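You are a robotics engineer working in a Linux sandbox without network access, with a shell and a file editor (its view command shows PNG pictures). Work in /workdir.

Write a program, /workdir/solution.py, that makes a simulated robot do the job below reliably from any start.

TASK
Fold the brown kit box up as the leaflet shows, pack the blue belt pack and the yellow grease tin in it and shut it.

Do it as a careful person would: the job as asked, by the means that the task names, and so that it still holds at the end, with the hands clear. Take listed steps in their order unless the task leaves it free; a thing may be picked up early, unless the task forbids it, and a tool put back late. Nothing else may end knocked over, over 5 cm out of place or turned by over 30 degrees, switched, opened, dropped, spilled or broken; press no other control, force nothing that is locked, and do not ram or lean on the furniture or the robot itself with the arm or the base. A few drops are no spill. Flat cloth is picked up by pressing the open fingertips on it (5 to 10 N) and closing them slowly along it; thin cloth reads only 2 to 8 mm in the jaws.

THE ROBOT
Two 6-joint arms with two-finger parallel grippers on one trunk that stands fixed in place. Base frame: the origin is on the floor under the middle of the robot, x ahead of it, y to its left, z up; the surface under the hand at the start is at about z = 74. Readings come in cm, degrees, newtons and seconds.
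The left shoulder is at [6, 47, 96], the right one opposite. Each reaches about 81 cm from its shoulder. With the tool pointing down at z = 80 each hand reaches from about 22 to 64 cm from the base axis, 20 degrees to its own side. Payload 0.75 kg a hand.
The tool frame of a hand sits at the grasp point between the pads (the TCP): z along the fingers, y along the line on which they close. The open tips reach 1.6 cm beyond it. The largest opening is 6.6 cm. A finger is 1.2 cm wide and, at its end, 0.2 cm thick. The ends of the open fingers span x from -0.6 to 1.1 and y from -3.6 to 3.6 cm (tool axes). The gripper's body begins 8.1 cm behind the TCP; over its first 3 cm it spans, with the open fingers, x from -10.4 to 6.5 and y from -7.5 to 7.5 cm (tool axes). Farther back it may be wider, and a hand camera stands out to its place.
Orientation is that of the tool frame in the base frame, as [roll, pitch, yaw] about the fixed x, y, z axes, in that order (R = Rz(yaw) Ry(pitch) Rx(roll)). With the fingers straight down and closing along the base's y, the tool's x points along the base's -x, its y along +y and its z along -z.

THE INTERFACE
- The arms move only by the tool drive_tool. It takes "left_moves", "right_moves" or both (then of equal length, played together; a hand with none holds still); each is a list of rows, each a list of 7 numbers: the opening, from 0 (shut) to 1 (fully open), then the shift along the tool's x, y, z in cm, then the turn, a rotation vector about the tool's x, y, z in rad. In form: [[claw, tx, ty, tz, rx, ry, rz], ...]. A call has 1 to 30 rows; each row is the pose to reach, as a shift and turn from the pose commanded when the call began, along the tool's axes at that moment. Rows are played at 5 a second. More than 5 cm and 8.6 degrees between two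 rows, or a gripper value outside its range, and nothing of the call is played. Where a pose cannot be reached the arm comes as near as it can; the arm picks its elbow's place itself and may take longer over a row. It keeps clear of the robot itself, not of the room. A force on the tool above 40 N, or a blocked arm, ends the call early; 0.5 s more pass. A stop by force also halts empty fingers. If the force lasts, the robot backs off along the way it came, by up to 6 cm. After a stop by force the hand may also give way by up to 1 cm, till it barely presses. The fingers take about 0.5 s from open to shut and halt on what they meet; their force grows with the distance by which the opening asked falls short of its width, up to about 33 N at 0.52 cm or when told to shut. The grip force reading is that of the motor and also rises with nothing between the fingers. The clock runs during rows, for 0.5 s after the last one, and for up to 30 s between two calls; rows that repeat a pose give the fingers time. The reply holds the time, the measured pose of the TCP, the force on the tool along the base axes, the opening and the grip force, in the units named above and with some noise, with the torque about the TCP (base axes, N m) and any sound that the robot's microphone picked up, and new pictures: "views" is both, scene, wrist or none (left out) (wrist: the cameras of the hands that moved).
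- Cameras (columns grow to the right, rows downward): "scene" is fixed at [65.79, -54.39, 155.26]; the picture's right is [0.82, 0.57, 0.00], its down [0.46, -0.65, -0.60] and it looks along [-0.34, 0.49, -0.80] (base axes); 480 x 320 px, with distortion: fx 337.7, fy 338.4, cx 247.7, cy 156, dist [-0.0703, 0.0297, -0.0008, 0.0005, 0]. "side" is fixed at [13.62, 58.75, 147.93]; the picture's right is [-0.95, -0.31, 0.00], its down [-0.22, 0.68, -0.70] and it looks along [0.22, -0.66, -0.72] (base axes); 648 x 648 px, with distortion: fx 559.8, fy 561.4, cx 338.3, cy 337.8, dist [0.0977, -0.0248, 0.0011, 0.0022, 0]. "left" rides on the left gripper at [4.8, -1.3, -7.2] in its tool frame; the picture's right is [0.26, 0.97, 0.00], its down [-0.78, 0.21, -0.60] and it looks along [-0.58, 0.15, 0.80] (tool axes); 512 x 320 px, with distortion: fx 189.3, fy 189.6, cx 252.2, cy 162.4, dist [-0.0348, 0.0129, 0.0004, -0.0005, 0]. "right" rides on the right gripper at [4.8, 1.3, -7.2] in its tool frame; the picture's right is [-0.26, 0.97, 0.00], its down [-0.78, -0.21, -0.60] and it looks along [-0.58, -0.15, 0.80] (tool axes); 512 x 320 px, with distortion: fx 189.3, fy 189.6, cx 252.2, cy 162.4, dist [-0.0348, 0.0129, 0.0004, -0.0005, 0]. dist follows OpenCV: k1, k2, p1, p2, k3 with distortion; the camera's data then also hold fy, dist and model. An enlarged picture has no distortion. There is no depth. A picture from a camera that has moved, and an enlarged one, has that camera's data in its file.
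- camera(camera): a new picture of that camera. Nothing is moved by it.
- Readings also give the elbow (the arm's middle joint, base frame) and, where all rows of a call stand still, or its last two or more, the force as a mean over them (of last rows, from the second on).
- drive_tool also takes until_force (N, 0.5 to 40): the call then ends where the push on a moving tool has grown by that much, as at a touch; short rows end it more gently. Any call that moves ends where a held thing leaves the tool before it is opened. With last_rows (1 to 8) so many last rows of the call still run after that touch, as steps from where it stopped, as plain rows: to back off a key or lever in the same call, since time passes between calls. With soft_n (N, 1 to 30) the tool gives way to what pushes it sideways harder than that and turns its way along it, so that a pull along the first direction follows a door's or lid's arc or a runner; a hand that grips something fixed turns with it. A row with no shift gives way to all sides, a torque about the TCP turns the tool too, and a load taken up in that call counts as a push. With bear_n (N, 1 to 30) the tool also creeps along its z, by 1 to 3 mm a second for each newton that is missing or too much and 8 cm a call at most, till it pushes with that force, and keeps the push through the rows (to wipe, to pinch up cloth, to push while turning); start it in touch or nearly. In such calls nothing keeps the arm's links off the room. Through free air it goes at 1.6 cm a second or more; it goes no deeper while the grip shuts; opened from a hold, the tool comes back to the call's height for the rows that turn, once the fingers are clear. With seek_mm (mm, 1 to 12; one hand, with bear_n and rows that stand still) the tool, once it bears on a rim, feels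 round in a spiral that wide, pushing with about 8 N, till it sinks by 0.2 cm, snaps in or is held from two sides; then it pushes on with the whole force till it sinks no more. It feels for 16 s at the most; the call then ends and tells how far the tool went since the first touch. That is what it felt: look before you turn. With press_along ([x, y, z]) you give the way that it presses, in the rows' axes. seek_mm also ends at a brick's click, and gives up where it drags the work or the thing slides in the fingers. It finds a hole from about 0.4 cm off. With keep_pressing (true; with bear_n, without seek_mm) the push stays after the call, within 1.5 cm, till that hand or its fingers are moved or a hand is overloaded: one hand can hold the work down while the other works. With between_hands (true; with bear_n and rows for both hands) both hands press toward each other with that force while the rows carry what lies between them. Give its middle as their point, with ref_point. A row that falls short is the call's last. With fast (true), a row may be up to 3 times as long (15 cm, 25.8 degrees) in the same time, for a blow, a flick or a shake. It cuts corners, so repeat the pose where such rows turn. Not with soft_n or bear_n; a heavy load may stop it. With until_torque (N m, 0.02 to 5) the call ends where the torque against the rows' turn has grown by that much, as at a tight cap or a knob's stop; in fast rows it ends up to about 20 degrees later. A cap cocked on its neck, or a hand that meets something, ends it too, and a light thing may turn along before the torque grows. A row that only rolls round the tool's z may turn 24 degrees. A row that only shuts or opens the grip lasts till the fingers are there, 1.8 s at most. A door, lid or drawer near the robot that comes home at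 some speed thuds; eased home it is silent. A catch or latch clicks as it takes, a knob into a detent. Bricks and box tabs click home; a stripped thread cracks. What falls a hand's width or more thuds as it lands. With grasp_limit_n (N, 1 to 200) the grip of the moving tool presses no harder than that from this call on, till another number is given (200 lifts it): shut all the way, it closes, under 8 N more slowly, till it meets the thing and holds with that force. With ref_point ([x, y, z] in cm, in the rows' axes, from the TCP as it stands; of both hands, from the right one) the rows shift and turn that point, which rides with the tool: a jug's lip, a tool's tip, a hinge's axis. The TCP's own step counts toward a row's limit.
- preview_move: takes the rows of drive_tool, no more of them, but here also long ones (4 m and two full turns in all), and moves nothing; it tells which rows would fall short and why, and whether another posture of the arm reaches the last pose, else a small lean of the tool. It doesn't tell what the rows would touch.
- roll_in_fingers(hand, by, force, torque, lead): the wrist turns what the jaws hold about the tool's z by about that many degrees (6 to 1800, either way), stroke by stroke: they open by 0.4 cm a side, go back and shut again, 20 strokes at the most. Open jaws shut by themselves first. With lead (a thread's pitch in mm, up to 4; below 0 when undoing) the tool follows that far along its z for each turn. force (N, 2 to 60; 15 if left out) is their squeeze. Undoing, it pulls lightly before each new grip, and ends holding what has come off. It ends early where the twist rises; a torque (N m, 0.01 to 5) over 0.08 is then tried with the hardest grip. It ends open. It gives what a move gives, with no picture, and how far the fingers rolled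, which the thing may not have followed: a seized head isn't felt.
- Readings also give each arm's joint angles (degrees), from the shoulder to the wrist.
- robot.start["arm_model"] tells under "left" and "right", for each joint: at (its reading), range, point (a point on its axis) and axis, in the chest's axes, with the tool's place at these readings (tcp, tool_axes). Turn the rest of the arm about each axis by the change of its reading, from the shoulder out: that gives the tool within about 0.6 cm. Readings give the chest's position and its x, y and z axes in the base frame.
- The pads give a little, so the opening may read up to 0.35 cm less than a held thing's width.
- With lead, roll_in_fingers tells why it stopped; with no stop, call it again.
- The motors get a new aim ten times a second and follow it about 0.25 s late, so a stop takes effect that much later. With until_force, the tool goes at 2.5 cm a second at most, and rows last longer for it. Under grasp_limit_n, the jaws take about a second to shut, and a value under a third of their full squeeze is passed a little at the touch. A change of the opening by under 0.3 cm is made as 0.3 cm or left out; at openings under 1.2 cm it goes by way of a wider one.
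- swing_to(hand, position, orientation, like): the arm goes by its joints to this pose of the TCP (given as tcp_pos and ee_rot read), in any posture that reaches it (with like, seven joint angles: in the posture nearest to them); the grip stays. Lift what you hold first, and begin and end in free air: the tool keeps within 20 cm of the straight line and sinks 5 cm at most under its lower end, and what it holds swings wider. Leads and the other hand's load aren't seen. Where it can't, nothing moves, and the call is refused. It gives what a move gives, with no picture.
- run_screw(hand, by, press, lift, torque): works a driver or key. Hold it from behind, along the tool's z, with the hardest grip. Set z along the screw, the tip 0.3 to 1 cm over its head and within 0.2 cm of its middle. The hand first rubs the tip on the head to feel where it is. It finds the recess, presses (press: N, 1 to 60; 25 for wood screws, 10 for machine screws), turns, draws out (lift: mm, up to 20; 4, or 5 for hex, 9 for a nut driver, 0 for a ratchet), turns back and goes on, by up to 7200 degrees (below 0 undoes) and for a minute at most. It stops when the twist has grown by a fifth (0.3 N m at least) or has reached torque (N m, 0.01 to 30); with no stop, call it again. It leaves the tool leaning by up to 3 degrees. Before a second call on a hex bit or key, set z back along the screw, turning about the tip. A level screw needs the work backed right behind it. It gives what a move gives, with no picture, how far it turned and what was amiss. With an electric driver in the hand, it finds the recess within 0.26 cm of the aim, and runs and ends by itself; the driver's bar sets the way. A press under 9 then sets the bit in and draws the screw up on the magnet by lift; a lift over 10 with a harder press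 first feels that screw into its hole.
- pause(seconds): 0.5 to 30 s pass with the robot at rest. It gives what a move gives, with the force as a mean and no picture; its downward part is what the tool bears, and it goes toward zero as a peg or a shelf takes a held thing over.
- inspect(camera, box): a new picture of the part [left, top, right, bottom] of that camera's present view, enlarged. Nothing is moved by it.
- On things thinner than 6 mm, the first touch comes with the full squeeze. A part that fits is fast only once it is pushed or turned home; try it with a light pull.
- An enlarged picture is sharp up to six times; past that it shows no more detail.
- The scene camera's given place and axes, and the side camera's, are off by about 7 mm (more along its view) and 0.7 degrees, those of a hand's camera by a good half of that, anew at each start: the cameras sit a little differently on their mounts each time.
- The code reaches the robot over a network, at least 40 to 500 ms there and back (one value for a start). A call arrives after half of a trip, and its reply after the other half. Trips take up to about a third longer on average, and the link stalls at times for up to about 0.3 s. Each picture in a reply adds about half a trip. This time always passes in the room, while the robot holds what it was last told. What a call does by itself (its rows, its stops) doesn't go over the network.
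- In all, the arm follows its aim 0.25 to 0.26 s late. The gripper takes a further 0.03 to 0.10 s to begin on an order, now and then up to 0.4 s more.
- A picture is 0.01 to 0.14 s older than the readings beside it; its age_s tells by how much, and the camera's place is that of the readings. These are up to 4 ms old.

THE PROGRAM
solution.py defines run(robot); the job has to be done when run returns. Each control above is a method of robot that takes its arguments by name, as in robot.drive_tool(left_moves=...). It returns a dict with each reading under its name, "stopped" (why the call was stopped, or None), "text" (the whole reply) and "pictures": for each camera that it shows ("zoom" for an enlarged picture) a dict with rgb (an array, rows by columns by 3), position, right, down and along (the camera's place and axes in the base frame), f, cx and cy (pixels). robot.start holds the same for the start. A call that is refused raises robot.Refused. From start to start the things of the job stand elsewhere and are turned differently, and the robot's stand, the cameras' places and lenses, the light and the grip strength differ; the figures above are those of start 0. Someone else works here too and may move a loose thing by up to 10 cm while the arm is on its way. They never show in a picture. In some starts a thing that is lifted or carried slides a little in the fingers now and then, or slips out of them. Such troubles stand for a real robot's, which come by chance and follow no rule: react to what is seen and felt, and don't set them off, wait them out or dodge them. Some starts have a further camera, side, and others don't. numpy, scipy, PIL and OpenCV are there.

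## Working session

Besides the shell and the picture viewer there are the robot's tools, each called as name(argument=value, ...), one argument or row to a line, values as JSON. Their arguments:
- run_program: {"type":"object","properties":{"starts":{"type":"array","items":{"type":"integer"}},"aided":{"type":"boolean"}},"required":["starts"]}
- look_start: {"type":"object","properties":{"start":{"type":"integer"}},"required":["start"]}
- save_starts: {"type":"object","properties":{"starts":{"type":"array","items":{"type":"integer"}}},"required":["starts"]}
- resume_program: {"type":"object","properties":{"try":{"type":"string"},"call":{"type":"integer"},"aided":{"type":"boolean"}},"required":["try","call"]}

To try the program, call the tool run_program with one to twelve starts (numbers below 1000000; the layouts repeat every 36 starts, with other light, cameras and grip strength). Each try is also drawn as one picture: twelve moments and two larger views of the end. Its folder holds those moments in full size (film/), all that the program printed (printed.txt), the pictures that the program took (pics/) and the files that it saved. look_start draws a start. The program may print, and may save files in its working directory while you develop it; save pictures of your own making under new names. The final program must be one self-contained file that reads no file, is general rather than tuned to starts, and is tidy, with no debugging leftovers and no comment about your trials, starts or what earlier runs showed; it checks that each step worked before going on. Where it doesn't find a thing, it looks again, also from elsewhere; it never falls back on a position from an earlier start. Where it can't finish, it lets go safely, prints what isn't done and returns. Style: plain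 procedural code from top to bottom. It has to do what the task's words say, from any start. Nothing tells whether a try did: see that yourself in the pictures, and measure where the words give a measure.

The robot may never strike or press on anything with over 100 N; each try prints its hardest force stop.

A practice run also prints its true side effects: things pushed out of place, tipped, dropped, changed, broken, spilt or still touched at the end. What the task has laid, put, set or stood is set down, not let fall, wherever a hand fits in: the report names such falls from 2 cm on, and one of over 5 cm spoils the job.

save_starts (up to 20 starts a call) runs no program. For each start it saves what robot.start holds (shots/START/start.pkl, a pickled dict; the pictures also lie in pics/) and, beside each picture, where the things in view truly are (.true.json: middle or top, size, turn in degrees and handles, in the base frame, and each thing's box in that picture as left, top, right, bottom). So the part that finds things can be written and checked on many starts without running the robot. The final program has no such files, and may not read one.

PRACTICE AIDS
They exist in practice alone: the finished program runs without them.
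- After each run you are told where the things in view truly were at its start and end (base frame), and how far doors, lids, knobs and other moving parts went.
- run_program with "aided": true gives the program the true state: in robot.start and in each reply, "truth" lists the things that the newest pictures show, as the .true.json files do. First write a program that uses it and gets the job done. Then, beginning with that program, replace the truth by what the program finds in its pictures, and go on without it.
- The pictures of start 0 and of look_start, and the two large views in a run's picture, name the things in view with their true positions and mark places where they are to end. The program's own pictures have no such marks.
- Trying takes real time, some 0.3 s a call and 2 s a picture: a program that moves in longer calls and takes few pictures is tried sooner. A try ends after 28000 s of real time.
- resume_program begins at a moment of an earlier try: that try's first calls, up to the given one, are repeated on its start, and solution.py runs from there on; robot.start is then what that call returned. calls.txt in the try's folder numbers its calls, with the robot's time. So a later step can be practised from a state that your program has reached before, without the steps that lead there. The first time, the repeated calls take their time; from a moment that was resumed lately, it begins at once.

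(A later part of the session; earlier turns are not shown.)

```bash
cd /workdir && cat src/i_fold.py
```

```text
# ---------------------------------------------------------------- raising walls, wings and the flap

PRISE_FORCE, PRESS_FORCE = 12, 30
SKEWS = (0, 12, -12, 24, -24, 36, -36, 46, -46)
# For each kind of panel: how far it is bent, with what force at the most, and the angle at which it then rests.
FOLDS = {"side": (170, 22, 90), "wing": (172, 15, 92), "flap": (136, 9, 75), "top": (120, 0, 0)}


def along_edge(out, skew, side, lean):
    """Axes for a hand whose fingers close across an edge, with the finger on one side outermost:
    tilted along the edge by skew, and outward by lean."""
    skew, lean = np.radians([skew, lean])
    down = -np.sin(lean) * out - np.cos(lean) * UP
    return frame(np.cos(skew) * down + np.sin(skew) * vec(-out[1], out[0], 0),
                 side * (np.cos(lean) * out - np.sin(lean) * UP))


def spoke(out, angle):
    return out * np.cos(np.radians(angle)) + UP * np.sin(np.radians(angle))


def hinge(name):
    """The foot of a crease's middle, the way out from it, and how far out the edge lies that it is lifted by."""
    panel = PANELS["inner" if name == "top" else name]
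    return panel.pivot * (1, 1, 0), panel.out, ((panel.outline - panel.pivot[:2]) @ panel.out[:2]).max()


def prise_stops(name, shift, R, side):
    """The outer finger comes down on the table and slides against a flat panel's edge."""
    root, out, width = hinge(name)
    root = root + shift * PANELS[name].axis + UP * tip_drop(R)
    return [stop(root + out * (width + 0.8) + 0.3 * UP, R, 1, side, bends={}),
            stop(root + out * (width + 0.8), R, 1, side, -2.5 * UP),
            stop(root + out * width, R, 1, side, -6 * out - 2 * UP),
            stop(root + width * spoke(out, 20), R, 1, side, -PRISE_FORCE * out, {name: 20}),
            stop(root + width * spoke(out, 60), R, 1, side, bends={name: 60})]


def crease_stops(name, shift, R, side):
    """The outer finger gets under a lifted panel and turns it well past upright, since card springs back."""
    def at(radius, angle, rise, push=(0, 0, 0), bends=None):
        return stop(root + radius * spoke(out, angle) + UP * rise, R, 1, side, push, bends)

    (root, out, width), most = hinge(name), FOLDS[kind(name)][0]
    root = root + shift * PANELS[name].axis + UP * tip_drop(R)
    stops = [at(width + 0.9, 0, 0.35, bends={name: 20})]
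    stops += [at(width, a, -1.4, -3 * out, {name: a} if a == 90 else None) for a in range(20, 91, 14)]
    stops += [at(width - 1.4, a, 0.4 * np.sin(np.radians(a - 90)), a / 30 * spoke(out, a + 90), {name: a} if a == most else None)
              for a in np.linspace(90, most, 6)[1:]]
    return stops + [at(width, most - 25, 0.6), at(width, min(115, most - 25), 2.2, bends={name: 90})]


def panel_job(name, state):
    out = PANELS[name].out
    shifts = -out[0] * vec(1, 3) if name in WINGS else (0, -3, 3)
    ways = [(abs(skew) / 90 + abs(shift) / 15 + (lean > 7) * 0.15 + (second != 10) * 0.2,
             prise_stops(name, shift, along_edge(out, skew, side, lean), side)
             + crease_stops(name, shift, along_edge(out, skew, side, second), side))
            for shift, skew, side, (lean, second) in product(shifts, SKEWS, (1, -1), ((7, 10), (7, 0), (14, 10), (14, 22)))]
    places = LID_PLACES if "lid" in chain(name) else FLOOR_PLACES
    return make_job(name, ways, holds_on(places), state)


def prise_once(hand, name, stops, top, force):
    """Press a fingertip against a panel's edge and lift it by friction; tell how high it got."""
    (_, out, width), R, side, holder = hinge(name), stops[0].R, stops[0].side, OTHER[hand]

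    def at(angle, facing, lift):
        press = force * np.interp(facing, (45, 75), (1, 0.3))
        return stop(root + width * spoke(out, angle), R, 1, side,
                    lift * spoke(out, facing + 90) - press * spoke(out, 0.9 * facing))

    play({hand: line(hand, [in_world(s) for s in stops[:2]], 0.5)}, rest=0)
    play({hand: line(hand, [in_world(stops[2])], 0.5), holder: bearing(holder, 3 * out)})
    start, held = tip_at(hand, side) - width * out, tip_at(holder)
    root, angle = start, 0
    arc = [at(0, 0, -1)] + [at(a, a, a / 4) for a in (4, 8, 12)]
    for _ in range(9):
        counter = 0.75 * force * out * np.cos(np.radians(angle))
        play({hand: line(hand, [in_world(s) for s in arc], 0.6), holder: bearing(holder, counter)}, rest=0)
        here, root = tip_at(hand, side), start + out * np.clip((tip_at(holder) - held) @ out, -2, 0)
        along, high = (here - root) @ out, here[2] - root[2]
        if np.hypot(along, high) < width - 1:
            break
        angle = np.degrees(np.arctan2(high, along))
        if angle > top - 4:
            break
        arc = [at(min(angle + ahead, top), angle + 0.7 * ahead, 3.5) for ahead in (5, 10, 15)]
    clear = stops[0].tip + 0.2 * out + UP * (high + 0.3)
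    back = [in_world(stop(p, R, 1, side)) for p in (here + 0.3 * (clear - here), clear)]
    play({hand: line(hand, back), holder: bearing(holder)}, rest=0)
    return angle


def prise(plan, top):
    """Bring the hand to a panel's edge, and lift that if it lies flat; tell whether there is room under it."""
    lifted = sum(now.angles[name] for name in chain("inner" if plan.job.name == "top" else plan.job.name)) > 14
    approach(plan.hand, plan.stops[5 * lifted], 1.2)
    return lifted or any(prise_once(plan.hand, plan.job.name, plan.stops, top, PRISE_FORCE + more) > 0.65 * top
                         for more in (1, 4, 5))


def push_home(hand, s, most, near=0.3):
    """Push harder the way that a stop pushes, up to some force, till the finger has got near that stop."""
    arm, along = now.arm[hand], unit(s.push)
    while (s.tip - tip_at(hand, s.side)) @ along > near and length(arm.push) < most:
        play({hand: [step(arm.q, arm.grip, arm.push + 3 * way(*along))]}, rest=1)


def raise_panel(plan):
    """Lift a panel, crease it, and see how it stands."""
    hand, name = plan.hand, plan.job.name
    _, force, resting = FOLDS[kind(name)]
    if prise(plan, 56):
        follow(hand, plan.stops[5:-2], 0.7)
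        push_home(hand, plan.stops[-3], force)
        follow(hand, plan.stops[-2:], rest=0)
        now.angles.update({name: resting, **ears_of(name, -38)})
    look_at_box(name)


# ---------------------------------------------------------------- turning the ears in

def ear_stops(name, first, side):
    """Take an ear between the pads and turn it round its crease. As card springs back, the hand then comes down
    astride the ear and the side wall, and squeezes the one against the other."""
    def radial(angle):
        return vec(-s * np.sin(np.radians(angle)), end * np.cos(np.radians(angle)), 0)

    def pinch(angle, width, rise=0, push=0, bends=None):
        heading = np.clip(angle, 10, 105)
        across = radial(heading + 90)
        tip = root + 3.9 * radial(angle) + 0.6 * radial(heading) + UP * rise
        return stop(tip, frame(-UP, -side * across), width / OPENING, 0, push * across, bends)

    def astride(angle, rise=0, push=0, bends=None):
        tip = root + 3.8 * radial(angle) - 0.9 * radial(angle + 90) + (0.3 * s, 0, rise)
        width = np.interp(angle, (100, 120, 135), (11, 9.7, 9.4)) - s * tip[0]
        return stop(tip, square, width / OPENING, -side, push * radial(angle + 90), bends)

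    _, s, end = name
    root, square = vec(9.15 * s, 7.32 * end, 2.9), frame(-UP, vec(side * s, 0, 0))
    stops = [pinch(first, 5.5, 3.5, bends={}), pinch(first, 5.5, bends={name: first}), pinch(max(first, 10), 0)]
    stops += [pinch(max(a, first), 0, 0, 1.5, {name: a} if a in (50, 115) else None) for a in (25, 50, 75, 100, 115)]
    stops += [pinch(90, 0), pinch(68, 0), pinch(68, 2), pinch(68, 2, 3.5, bends={name: 68}),
              astride(40, 3.5), astride(40)]
    stops += [astride(a, 0, (a - 60) / 20) for a in (70, 90, 105, 120, 135, 150)]
    squeeze = stop(root + (-0.7 * s, -3.5 * end, 0), square, 0, bends={name: 160, ("side", s): 90})
    return stops + [squeeze, astride(135), astride(110), astride(80), astride(80, 3.5, bends={name: 90})]


def ear_job(name, state):
    return make_job(name, [(0, ear_stops(name, state[name], side)) for side in (1, -1)], holds_on(FLOOR_PLACES), state)


def turn_ear(plan):
    """Turn an ear in; unless the pads feel it both at first and at last, see where it is."""
    hand, name, stops = plan.hand, plan.job.name, plan.stops
    approach(hand, stops[0], 0.1)
    follow(hand, stops[:3], rest=3)
    felt = jaws(hand) > 0.08
    if felt:
        follow(hand, stops[3:20], rest=0)
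        follow(hand, stops[20:21], rest=6, squeeze=8)
        felt = 0.6 < jaws(hand) < 2.8
        follow(hand, stops[21:], rest=0)
    else:
        follow(hand, stops[1::-1], rest=0)
    now.angles[name] = 90 if felt else 50
    look_at_box(None if felt else name)


# ---------------------------------------------------------------- the front wall and its roll

def lift_stops(R):
    """Pinch the upright inner wall, and carry it round the front wall's crease and part of the way back."""
    def at(angle, width, push=0, rise=0, bend=None):
        tip = vec(0, -7.66, 3.9 + rise + tip_drop(R)) + 5.3 * spoke(-BACK, angle)
        return stop(tip, R, width / OPENING, 0, push * spoke(-BACK, angle + 90), bend and rolled(angle, bend))

    return ([at(0, 0, bend=90)] + [at(a, 0, 3) for a in (15, 30, 45, 60, 75)]
            + [at(90, 0, 4, bend=5), at(72, 0), at(55, 0), at(55, 2), at(55, 2, rise=3.5, bend=40)])


def lift_job(name, state):
    ways = [(abs(skew) / 90 + (lean > 7) * 0.15,
             prise_stops(name, 0, along_edge(-BACK, skew, side, lean), side)
             + crease_stops(name, 0, along_edge(-BACK, skew, side, 5), side)[:-2]
             + lift_stops(along_edge(-BACK, skew, side, 0)))
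            for skew, side, lean in product(SKEWS, (1, -1), (7, 14))]
    return make_job(name, ways, holds_on(FLOOR_PLACES), {**state, "front": 0})


def lift_front(plan):
    """Raise the front wall by its inner wall, so that it stays up enough for fingers to get under it."""
    hand, lifting = plan.hand, plan.stops[-11:]
    if prise(plan, 72):
        follow(hand, plan.stops[5:-11] + lifting[:1], 0.7, rest=3)
        now.angles.update(rolled(0, 60))
        if jaws(hand) > 0.08:
            follow(hand, lifting[1:], 0.7, rest=0)
            now.angles.update(rolled(40, 42))
        else:
            follow(hand, [stop(lifting[0].tip + UP * rise, lifting[0].R, 0.3) for rise in (0, 4)], rest=0)
    look_at_box("front")


def roll_stops(state, x, skew, side):
    """The inner finger bends the inner wall over, the outer one pushes the front wall upright, and only then is
    the inner wall rolled down behind the ears. In the end the double wall is loosely between the pads."""
    def at(y, z, width, lean=0, push=(0, 0), bends=None):
        R = along_edge(-BACK, skew, side, lean)
        return stop((x, y, z + tip_drop(R)), R, width / OPENING, -side, (0, *push), bends)

    def on_wall(front, bend, width=6, off=0, bends=None):
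        normal = spoke(-BACK, front + bend + 90)
        tip = vec(0, -7.66, 0) + 5.9 * spoke(-BACK, front) + 3 * spoke(-BACK, front + bend) - (0.15 + off) * normal
        return at(*tip[1:], width, 30, (0, 0) if off else 1.5 * normal[1:], bends)

    front, bend = (state["front"], state["top"] + state["inner"]) if state["front"] > 10 else (40, 40)
    stops = [on_wall(front, bend, off=1.8, bends=rolled(front, bend))]
    stops += [on_wall(*angles) for angles in np.linspace((front, bend), (62, 102), 4)[:3]] + [on_wall(62, 102, 4.2)]
    stops += [at(-6, 6.5, 4.2, 30, (1.5, -1.5)), at(-4.45, 6.5, 4.2, 30, (5, -1.5), rolled(90, 80))]
    stops += [at(-4.5, 6.3, 4.2, 28, (1, -1.5)), at(-4.35, 5.2, 4, 18, (0.5, -2)), at(-4.5, 4.2, 3.7, 8, (0, -2.5)),
              at(-4.9, 3.1, 3.3, 2, (-1, -2)), at(-5.4, 2.2, 2.9, 0, (-1.5, -1.5)), at(-5.3, 0.8, 3, push=(0, -2))]
    return stops + [at(-6.3, 0.7, 1.6, push=(-1, -2)), at(-6.95, 0.7, 0.75, push=(0, -1), bends=rolled(90, 180)),
                    at(-5.7, 0.8, 3.3), at(-5.7, CARD, 3.3, push=(0, -15)), at(-5.7, 0.8, 3.3),
                    at(-5.7, 7, 3.3, bends=rolled(90, 180))]


def roll_job(name, state):
    """While one hand holds the rolled wall, the other presses on its top. Its fingertips lie across the wall,
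    level or lower inside, so that they bear on the inner wall."""
    ways = [(abs(skew) / 60 + abs(x) / 20, roll_stops(state, x, skew, side))
            for x, skew, side in product((0, 4, -4), SKEWS[:5], (1, -1))]
    job = make_job(name, ways, holds_on(FLOOR_PLACES), state)
    presses = [(abs(skew) / 150 + (lean / 60) ** 2, [stop((x, -6.95, 5.7 + tip_drop(R)), R, 0, 0, -PRESS_FORCE * UP, {})])
               for x, skew, side, lean in product((-7, -4, 0, 4, 7), SKEWS, (1, -1), (-4, -14, -26, -38))
               for R in [along_edge(-BACK, skew, side, lean) @ rot_z(np.pi / 2)]]
    shut = {**state, **rolled(90, 180)}
    job.helps.append((bundle(presses, [(raised(card_points(shut)), raised(card_points(shut, ["front", *SIDES])))]), [2, 3]))
    return job


def press_tabs(hand, stops, press):
    """Press on the rolled wall's top with the other hand, here and there across it and ever harder, while the jaws
    hold it loosely, till the tabs click home. As that fingertip may stick in a seam, the first hand then holds
    the box down while it is drawn out."""
    def bear(force, rest):
        follow(presser, [stop(tip, press.R, 0, 0, -force * UP)], 0.5, rest=rest)

    presser = OTHER[hand]
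    let_go(presser)
    approach(presser, press)
    aside = tip_at(hand, stops[0].side)[1] - press.tip[1]
    for shift in (0.2, 0.55, -0.15, 0.9, -0.5):
        tip = press.tip + (aside + shift) * BACK
        follow(presser, [stop(tip + 1.2 * UP, press.R, 0)], 0.5, rest=0)
        bear(6, 1)
        for force, width in ((20, 1.0), (27, 1.0), (31, 0.6), (31, 1.05), (35, 0.6), (35, 1.05)):
            if now.clicks < 2 and tip_at(presser)[2] > tip[2] - 0.7:
                play({hand: [step(now.arm[hand].q, width / OPENING)]}, rest=2)
                bear(min(force, length(now.arm[presser].push) + 35 - length(now.reading[presser + "_force"])), 2)
        if now.clicks >= 2:
            bear(10, 0)
            follow(hand, stops[1:3])
        follow(presser, [stop(tip + rise * (UP - press.R[:, 2]), press.R, 0) for rise in (0.15, 1.6)], 0.6)
        if now.clicks >= 2:
            return follow(hand, stops[3:], rest=0)


def lock_front(plan):
    """Push the front wall up till it is felt to meet the sides, and roll the inner wall in.
    It is locked when both tabs click home."""
    hand, side = plan.hand, plan.stops[0].side
    now.clicks = 0
    approach(hand, plan.stops[0], 0.1)
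    follow(hand, plan.stops[:7], 0.7, rest=2)
    aside = np.clip(tip_at(hand, -side)[1] + 7.8, -0.7, 0.7) * BACK
    stops = [stop(s.tip + aside, s.R, s.grip, side, s.push) for s in plan.stops[7:]]
    follow(hand, stops[:2], 0.7)
    for s in stops[2:6]:
        follow(hand, [s], 0.7)
        if tip_at(hand, side)[2] > s.tip[2] + 2:
            break
        push_home(hand, s, 10, 0.8)
    else:
        follow(hand, stops[6:8], 0.7, rest=3)
        now.angles.update(rolled(90, 180))
        press_tabs(hand, stops[7:], plan.helps[1][0])
    if now.clicks >= 2:
        now.locked = [name for name in PANELS if kind(name) in ("front", "top", "inner", "side")]
        now.locked += [("ear", s, -1) for s in (1, -1)]
        now.angles.update(dict.fromkeys(now.locked, 90))
    else:  # the inner wall springs back, and would hook a finger that went straight up
        x, _, z = tip_at(hand, side)
        way_out = ((-4.5, z), (-2.5, max(z, 2)), (-2, 6), (-4, 12))
        follow(hand, [stop((x, y, z), stops[5].R, 1 if y > -4.2 else 0.6, side) for y, z in way_out], rest=0)
        now.angles.update(rolled(50, 90))
    look_at_box(None if now.locked else "front")
```

```bash
cd /workdir && cat src/d_room.py src/g_plan.py src/l_run.py
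```

```text
# ---------------------------------------------------------------- keeping clear of things

# An arm is a row of balls: three for each finger, the camera, the gripper's body, and the forearm.
FINGER_BALLS = [(0.25, 0.3, 0.4, 0.75), (0.2, 0.7, -1.8, 1.4), (0.2, 1.2, -5, 2.2)]
HAND_BALLS = np.array([(x, s * y, z, r) for s in (1, -1) for x, y, z, r in FINGER_BALLS]
                      + [(4.8, 0, -8.2, 1.8)] + [(0, y, -9.6, 2.2) for y in (-5.5, -2.7, 0, 2.7, 5.5)]
                      + [(-8.6, 0, -11.5, 3), (-4.5, 0, -12.5, 2.5), (0, 0, -13, 3.6), (0, 0, -17, 3.2)])
RADII = np.r_[HAND_BALLS[:, 3], np.full(7, 3.3)]
PLATE = vec(17, 83.5)  # the front and the top of the plate that the arms stand on; they keep 1 cm off it
SLOT = 1.8  # card that is lower than this passes under that plate


def hand_balls(hand, p, R, grip):
    local = HAND_BALLS[:, :3] + np.zeros(np.shape(grip) + (1, 1))
    local[..., :6, 1] += np.multiply.outer(grip, vec(1, 1, 1, -1, -1, -1) * OPENING / 2)
    local[..., 6, 1] = 1.3 * SIGN[hand]
    return p[..., None, :] + local @ np.swapaxes(R, -1, -2)


def balls(hand, q, grip):
    p, R, points, _ = links(hand, q)
    forearm = np.linspace(points[..., 3, :], points[..., 2, :], 7, axis=-2)
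    return np.concatenate([hand_balls(hand, p, R, grip), forearm], -2)


def arm_gap(ones, others):
    """How far each of some postures of one arm stays from all of some postures of the other."""
    gaps = cdist(ones.reshape(-1, 3), others.reshape(-1, 3)) - np.resize(RADII, others.size // 3)
    return (gaps.min(1).reshape(ones.shape[:-1]) - RADII).min(-1)


def leaflet_gap(points):
    """How far points are from the leaflet and the stand behind it."""
    if now.leaflet is None:
        return np.full(points.shape[:-1], np.inf)
    local = (points - now.leaflet.foot) @ now.leaflet.axes
    local[..., 0] = np.abs(local[..., 0])
    return length(np.maximum(local - (21.3, 29.8, 0), 0)) - now.leaflet.doubt


def thing_gap(thing, points):
    local = np.abs((points - vec(*thing.pose[:2], TABLE)) @ rot_z(thing.pose[2]))
    return length(np.maximum(local - thing.size * (0.5, 0.5, 1), 0))


def plate_gap(points):
    return length(np.maximum(points[..., ::2] - PLATE, 0)) - 1


def room_gap(centres, things=None):
    """How far an arm's balls stay from the table, the robot's plate, the leaflet and the loose things."""
    gaps = [np.where(np.arange(len(RADII)) < 6, np.inf, centres[..., 2] - TABLE), leaflet_gap(centres), plate_gap(centres)]
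    gaps += [thing_gap(thing, centres) + 0.3 for thing in (now.things if things is None else things)]
    return (np.min(gaps, 0) - RADII).min(-1)


def make_patches():
    """Points spread over each panel."""
    patches = {}
    for name, panel in PANELS.items():
        low, high = panel.outline.min(0), panel.outline.max(0)
        spots = grid(*(np.linspace(a + 0.01, b - 0.01, int((b - a) / 0.8) + 2) for a, b in zip(low, high)))
        patches[name] = np.array([(u, v, CARD / 2) for u, v in spots
                                  if cv2.pointPolygonTest(panel.outline.astype(np.float32), (u, v), True) > -0.3])
    return patches


PATCHES = make_patches()


def card_points(bends=None, skip=()):
    """Points all over the card and what is packed in it, in the box frame, with some creases changed and what
    hangs on others left out."""
    return np.vstack([PATCHES[name] @ A.T + b for name, (A, b) in placements({**now.angles, **(bends or {})}).items()
                      if not set(chain(name)) & set(skip)] + now.packed)


def raised(points):
    return cKDTree(np.vstack([points[points[:, 2] > 0.7], (0, 0, -99)]))


def card_gap(centres, card, touchable=None):
    """How far balls in the box frame stay from the raised card; the fingers may have less of it to avoid."""
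    def gap(tree, part):
        return (tree.query(centres[..., part, :], distance_upper_bound=9)[0] - RADII[part]).min(-1)

    return np.minimum(gap(touchable or card, slice(6)) + 0.6, gap(card, slice(6, centres.shape[-2])))


def joint_cost(q):
    """How awkward postures are (near a limit, or with a straight elbow or wrist): 0 when easy."""
    margin = np.degrees(np.minimum(q - Q_LOW - np.radians([0, 0, 21, 0, 116, 0]), Q_HIGH - q).min(-1)) - 7
    cost = np.maximum(0, 1 - margin / 18) + 0.1 * np.maximum(0, np.abs(q[..., 3]) - 1) + 0.05 * np.abs(q[..., 5])
    return np.where(margin >= 0, cost, np.inf)


def tightness(gap, enough):
    return np.where(gap < 0, np.inf, 2 * np.maximum(0, 1 - gap / enough) ** 2)


def free_gap(hand, q, grip, card):
    """How close postures come to anything at all, the other arm included; a load is a ball round the fingertips."""
    other = now.arm[OTHER[hand]]
    centres = balls(hand, q, grip)
    tips = (centres[..., 0, :] + centres[..., 3, :]) / 2
    at_tips = np.min([card.query(in_box(tips))[0], leaflet_gap(tips), plate_gap(tips), tips[..., 2] - TABLE - 1], 0)
    return np.min([arm_gap(centres, balls(OTHER[hand], other.q, other.grip)) - 1, room_gap(centres),
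                   card_gap(in_box(centres), card), centres[..., :6, 2].min(-1) - TABLE - 1,
                   at_tips - now.arm[hand].load], 0)


def rest_joints(hand, x=30, y=36, z=100):
    return inverse(hand, vec(x, -y * SIGN[hand], z), DOWN)


def ways_out(hand, q, grip):
    """Short paths from a posture up into free air."""
    p, R = forward(hand, q)
    start = step(q, grip)
    yield [start]
    for height, direction in product((4, 8, 12, 17), (UP, -R[:, 2])):
        try:
            path = [start] + line(hand, [(p + direction * height, R, grip)], 2.0, start)
        except Trouble:
            continue
        qs = np.array([row.q for row in path])
        if np.minimum(qs - Q_LOW, Q_HIGH - qs).min() > 0.02 and np.abs(np.diff(qs, axis=0)).max() < 0.5:
            yield path


def route(hand, q, grip):
    """A path to a posture that keeps clear of everything, as far as its two ends allow."""
    def gap(path):
        return free_gap(hand, np.array([row.q for row in path]), np.array([row.grip for row in path]), card).min()

    arm, card = now.arm[hand], raised(card_points())
    ends = []
    for end in ((arm.q, arm.grip), (q, grip)):
        paths = list(ways_out(hand, *end))
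        allowed = min(1.0, gap(paths[0])) - 0.15
        ends.append([(path, len(path) + 40 * max(0, allowed - gap(path))) for path in paths])
    vias = [[]] + [[rest_joints(hand, *place)] for place in ((34, 22, 98), (30, 36, 100), (30, 40, 108))]
    options = [(a + b + 12 * i, up, via, down[::-1]) for (up, a), (down, b) in product(*ends)
               for i, via in enumerate(vias)]
    best = np.inf, None
    for cost, up, via, down in sorted(options, key=lambda option: option[0]):
        if cost >= best[0]:
            break
        qs = [up[-1].q, *via, down[0].q]
        across = [row for a, b in zip(qs, qs[1:]) for row in glide(hand, a, b, grip)]
        cost += 40 * max(0, 2 - gap(up[-1:] + across))
        if cost < best[0]:
            best = cost, up[1:] + across + down[1:]
    return best[1]


def travel(hand, q, grip, rest=0):
    """Move through free air to a posture and check that the arm got there."""
    play({hand: route(hand, q, grip)}, rest)
    if length(forward(hand, true_joints(hand))[0] - forward(hand, q)[0]) > 2:
        take_over(hand)
        raise Trouble("the %s arm was held up on its way" % hand)


def let_go(hand):
    """Ease off, and lift the fingers from what they pressed on."""
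    arm = now.arm[hand]
    if arm.hold:
        p, R = forward(hand, true_joints(hand))
        arm.hold = None
        play({hand: line(hand, [(p + UP * 0.1, R, arm.grip), (p + UP * 1.6, R, arm.grip)])}, rest=0)


def retire(hand):
    let_go(hand)
    if np.abs(now.arm[hand].q - rest_joints(hand)).max() > 0.1:
        travel(hand, rest_joints(hand), 1)



# ---------------------------------------------------------------- finding room for both hands

HOLD_FORCE = 18
HOLDING = attitudes((0, 15, 30, 43), 8)
FLOOR_PLACES = grid((-6, -3, 0, 3, 6), (-5.5, -2, 2, 5.5))
LID_PLACES = grid((-6, -3, 0, 3, 6), (16.5, 19.5, 22.5, 25))
FRONT_PLACES = grid((-6, 0, 6), (-10.3,))


def stop(tip, R, grip, side=0, push=(0, 0, 0), bends=None):
    """A place for a fingertip, with the tool's axes and a force to exert, all in the box frame.
    The stops that tell how the card is bent at that moment are the ones checked for room."""
    return SimpleNamespace(tip=vec(*tip), R=R, grip=grip, side=side, push=vec(*push), bends=bends)


def in_world(s, pose=None):
    R, t = box_axes(pose)
    tcp = s.tip - s.R @ (TIP + vec(0, s.side * s.grip * OPENING / 2, 0))
    return t + R @ tcp, R @ s.R, s.grip, R @ s.push


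def tip_drop(R):
    """How far a fingertip's lowest corner lies under its middle."""
    return 0.62 * abs(R[2, 0]) + 0.1 * abs(R[2, 1]) + 0.04


def bundle(ways, cards):
    """Ways (cost, stops) as arrays, with what it costs each hand to pass the card at each checked stop."""
    keys = [[s for s in stops if s.bends is not None] for _, stops in ways]
    tip, R, grip, side, push = (np.array([[getattr(s, field) for s in stops] for stops in keys])
                                for field in ("tip", "R", "grip", "side", "push"))
    tcp = tip - R @ TIP - R[..., 1] * (side * grip * OPENING / 2)[..., None]
    costs = {}
    for hand in HANDS:
        centres = hand_balls(hand, tcp, R, grip)
        gaps = [card_gap(centres[:, k], *trees) for k, trees in enumerate(cards)]
        costs[hand] = vec(*(cost for cost, _ in ways)) + tightness(np.min(gaps, 0), 2)
    return SimpleNamespace(stops=[stops for _, stops in ways], costs=costs, tip=tip, tcp=tcp, R=R, grip=grip, push=push)


def holds_on(places, force=HOLD_FORCE):
    """Ways in which shut fingers may press on the card; staying where a hand presses already is the cheapest."""
    ways = [(0.5 * np.arccos(-R[2, 2]), [stop((x, y, CARD + tip_drop(R)), R, 0, 0, -force * UP, {})])
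            for x, y in places for R in HOLDING]
    held = [now.arm[hand].hold for hand in HANDS if now.arm[hand].hold]
    return ways + [(-0.5, [s]) for s in held if length(places - s.tip[:2]).min() < 1]


def make_job(name, ways, holds, state):
    """A piece of work for one hand while the other holds the card, with the creases as in state.
    Each help by that other hand comes with the checked stops of the work during which it is given."""
    bends = [s.bends for s in ways[0][1] if s.bends is not None]
    points = [card_points({**state, **bent}) for bent in bends]
    cards = [(raised(all_of_it), raised(card_points({**state, **bent}, bent))) for all_of_it, bent in zip(points, bends)]
    around = [(raised(np.vstack(points)),)] * sum(s.bends is not None for s in holds[0][1])
    work = bundle(ways, cards)
    holds = bundle(holds, around)
    for plan in now.failed:  # a way that has been tried in vain, and those much like it, are less welcome
        if plan.job.name == name:
            work.costs[plan.hand] += 0.5 * np.exp(-4 * np.abs(work.R - work.R[plan.index]).max((1, 2, 3)))
            holds.costs[OTHER[plan.hand]] += 0.4 * (length(holds.tip[:, 0] - plan.helps[0][0].tip) < 1)
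    return SimpleNamespace(name=name, work=work, helps=[(holds, slice(None))], card=np.vstack(points)[::3])


def table_gap(points):
    return (points @ now.table.inward - now.table.corner).min(-1)


def postures(hand, ways, pose, index=slice(None)):
    R, t = box_axes(pose)
    return inverse(hand, ways.tcp[index] @ R.T + t, R @ ways.R[index])


def rate(hand, ways, pose, things, limit=np.inf, most=500):
    """The ways that a hand can take with the box at a pose, cheapest first: index, cost and the balls swept."""
    R, t = box_axes(pose)
    index = np.flatnonzero(ways.costs[hand] < limit)
    q = postures(hand, ways, pose, index)
    cost = ways.costs[hand][index] + joint_cost(q).max(1)
    cost[np.abs(np.diff(q, axis=1)).max((1, 2), initial=0) > 1.5] = np.inf
    keep = np.argsort(cost)[:min(most, np.sum(cost < limit))]
    index, q, cost = index[keep], q[keep], cost[keep]
    swept, tips = balls(hand, q, ways.grip[index]), ways.tip[index] @ R.T + t
    cost += tightness(room_gap(swept, things).min(1), 2)
    cost += np.where(tips[..., 2] < TABLE + 1, tightness(table_gap(tips) + 1, 3), 0).max(1)
    k = np.argmax(length(ways.push[0]))  # the robot keeps clear of itself where its arms are told to be
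    told = balls(hand, q[:, k] + joint_torques(hand, q[:, k], ways.push[index, k] @ R.T) / STIFFNESS, ways.grip[index, k])
    cost += tightness((plate_gap(told) - RADII).min(-1) - 0.3, 0.5)
    order = np.argsort(cost)[:np.sum(cost < limit)]
    return index[order], cost[order], np.concatenate([swept, told[:, None]], 1)[order]


def card_room(points, pose):
    """The cost of having card at these points of the box frame, for the leaflet and the robot's plate."""
    R, t = box_axes(pose)
    points = points @ R.T + t
    gaps = np.r_[leaflet_gap(points) + 0.5, plate_gap(points[points[:, 2] > TABLE + SLOT])]
    return 0.5 * tightness(gaps.min(), 2.5)


def choose(job, pose, things, limit=np.inf):
    """The best hand and way for a job, and the best ways for the other hand to help."""
    best = SimpleNamespace(job=job, cost=limit, hand=None)
    base = card_room(job.card, pose)
    if job.name in SIZES:
        match_grasps(job, pose)
    for hand in HANDS if base < limit else ():
        works = rate(hand, job.work, pose, things, best.cost - base)
        if len(works[0]) == 0:
            continue
        rated = [rate(OTHER[hand], ways, pose, things, best.cost - base - works[1][0]) for ways, _ in job.helps]
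        for i, cost, swept in list(zip(*works))[:12]:
            total, helps = base + cost, []
            for (ways, during), (index, costs, held) in zip(job.helps, rated):
                twist = np.cross(job.work.tip[i] - ways.tip[index, :1], job.work.push[i])[:, during, 2]
                costs = costs + np.abs(twist).max(1, initial=0) / 50
                near = np.flatnonzero(total + costs < best.cost)
                if len(near) == 0:
                    break
                costs = costs[near] + tightness(arm_gap(held[near], swept[during]).min(1) - 1.5, 3)
                total, helps = total + costs.min(), helps + [ways.stops[index[near[costs.argmin()]]]]
            if total < best.cost and len(helps) == len(rated):
                best = SimpleNamespace(job=job, cost=total, hand=hand, index=i, stops=job.work.stops[i], swept=swept,
                                       helps=helps)
    return best


def approach(hand, s, above=1.5):
    p, R, grip, _ = in_world(s)
    q = inverse(hand, p + UP * above, R)
    if np.isnan(q).any():
        raise Trouble("the %s hand can't reach" % hand)
    travel(hand, q, grip)


def follow(hand, stops, pace=0.8, **options):
    play({hand: line(hand, [in_world(s) for s in stops], pace)}, **options)


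def bearing(hand, push=(0, 0, 0)):
    """Rows for the holding hand to bear down, and to push sideways as well."""
    arm = now.arm[hand]
    return line(hand, [(*forward(hand, arm.q), arm.grip, way(*(arm.hold.push + push)))])


def touch_down(hand, s):
    """Set the fingers lightly on a place; tell whether they came to rest at its height."""
    approach(hand, s)
    follow(hand, [stop(s.tip, s.R, 0, 0, -2 * UP)], 0.6)
    now.arm[hand].hold = s
    return abs(tip_at(hand)[2] - s.tip[2]) < 0.55


def take_hold(plan):
    """Have the other hand hold the card for a plan; tell whether it does so where it should."""
    holder, s = OTHER[plan.hand], plan.helps[0][0]
    if now.arm[holder].hold is s and length(tip_at(holder) - s.tip) < 1:
        follow(holder, [s], rest=0)
        return True
    let_go(holder)
    retire(plan.hand)
    landed = touch_down(holder, s)
    if landed:
        play({holder: bearing(holder)})
    else:
        retire(holder)
    before = world(*s.tip)
    look_at_box()
    return landed and now.arm[holder].hold is s and length(world(*s.tip) - before) < 1

# ---------------------------------------------------------------- the whole job

# For each kind of work: how it is planned, how it is done, and the angle that it leaves.
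WORK = {"side": (panel_job, raise_panel, 88), "ear": (ear_job, turn_ear, 90), "top": (lift_job, lift_front, 42),
        "front": (roll_job, lock_front, 90), "wing": (panel_job, raise_panel, 90),
        "flap": (panel_job, raise_panel, 75), "lid": (lid_job, shut_lid, 90),
        **dict.fromkeys(SIZES, (pack_job, pack, 0))}
LEAST = {"side": 85, "ear": 62, "top": 24, "wing": 84, "flap": 62}  # the least angles at which creases have to rest


def jobs_for(names, later=()):
    """Jobs as the card is now, and later ones as it will be by then."""
    jobs = [WORK[kind(name)][0](name, now.angles) for name in names]
    state = {**now.angles, **{name: WORK[kind(name)][2] for name in names}}
    for name in later:
        jobs.append(WORK[kind(name)][0](name, state))
        state[name] = WORK[kind(name)][2]
    return jobs


def make_room(names, later):
    """Slide the box to where the work is easier, and set loose things aside if that makes it much easier still."""
    jobs = jobs_for(names, later)
    jobs, later = jobs[:len(names)], jobs[len(names):]
    best = best_pose(jobs, later, now.things, np.inf)
    if names[0] not in SIZES and (best.pose is None or best.plan.cost > EASY + 0.5):
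        cleared = best_pose(jobs, later, [], best.cost - 2.5)
        if cleared.pose is not None:
            swept = cleared.plan.swept.reshape(-1, 3)
            needed = np.vstack([*along_slide(card_points(), cleared.pose), swept[swept[:, 2] < TABLE + 6]])
            barring = [thing for thing in now.things if thing_gap(thing, needed).min() < 3]
            if all([set_aside(thing, needed) for thing in barring]):
                best = cleared
    if best.pose is not None and slide_is_clear(folded(RIM_PANEL, RIM, now.angles)[::2, 0], best.pose, now.things):
        slide_box(best.pose)


def next_plan(names, later=()):
    """A plan for the easiest of some jobs; the box is moved first if none of them is easy where it is."""
    for limit in (EASY, 1.7 * EASY, 3 * EASY, np.inf):
        plan = min((choose(job, now.box, now.things, limit) for job in jobs_for(names)), key=lambda plan: plan.cost)
        if plan.hand:
            return plan
        if np.isfinite(limit):
            make_room(names, later)
    raise Trouble("there is no room to work on the %s" % kind(names[0]))


def still_open(names):
    """Which of some jobs still want doing; the front wall has to be lifted before it can be locked."""
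    if names == ["front"]:
        return [] if now.locked else ["top"] if now.angles["front"] < LEAST["top"] else names
    if names == ["lid"]:
        return [] if now.shut else now.angles["back"] < 8 and still_open(WINGS) or names
    if names[0] in SIZES:
        return [thing.name for thing in now.things if thing.name in names]
    return [name for name in names if now.angles[name] < LEAST[kind(name)]]


def work_on(names, later=()):
    """Do some jobs, the easiest first, each till it is seen or felt to be done."""
    name, troubled, now.failed = names[0], False, []
    for _ in range(len(names) + 8):
        try:
            if troubled:
                look_at_box(name if name in PANELS else None)
            if name in SIZES and (troubled or not now.failed):
                for thing in [thing for thing in now.things if thing.name == name]:
                    check_packed(thing)
            troubled, left = False, still_open(names)
            if not left:
                return
            plan = next_plan(left, [crease for crease in later if crease not in left])
            name = plan.job.name
            now.failed.append(plan)
            if not plan.helps or take_hold(plan):
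                WORK[kind(name)][1](plan)
        except Trouble as trouble:
            print("Trying again, since", trouble)
            troubled = True
    if troubled or still_open(names):
        raise Trouble("the work on the %s keeps going wrong" % kind(name))


def run(robot):
    now.robot, now.reading = robot, robot.start
    now.arm = {hand: SimpleNamespace(offset=np.zeros(6), hold=None, load=0) for hand in HANDS}
    now.angles = dict.fromkeys(PANELS, 0.0)
    now.box, now.leaflet, now.things, now.packed = np.zeros(3), None, [], []
    now.locked, now.clicks, now.shut, now.failed = [], 0, False, []
    for hand in HANDS:
        note_camera(hand, robot.start["pictures"][hand])
        take_over(hand)
    steps = [("finding the blank and the things", survey),
             ("raising the sides", work_on, SIDES, EARS + ["top"]),
             ("turning the ears in", work_on, EARS, ["top", "front"]),
             ("raising and locking the front wall", work_on, ["front"], ["front"]),
             ("raising the lid's wings and flap", work_on, WINGS + ["flap"]),
             *(("packing the " + name, work_on, [name], ["lid"]) for name in SIZES),
             ("shutting the lid", work_on, ["lid"])]
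    try:
        while steps:
            steps[0][1](*steps[0][2:])
            steps.pop(0)
        print("The box is folded, packed and shut.")
    except (Trouble, robot.Refused) as trouble:
        print("Stopped, since %s. Not done: %s." % (trouble, ", ".join(step[0] for step in steps)))
    for hand in HANDS:
        try:
            retire(hand)
        except (Trouble, robot.Refused) as trouble:
            print("The %s hand stays where it is, since %s." % (hand, trouble))
```

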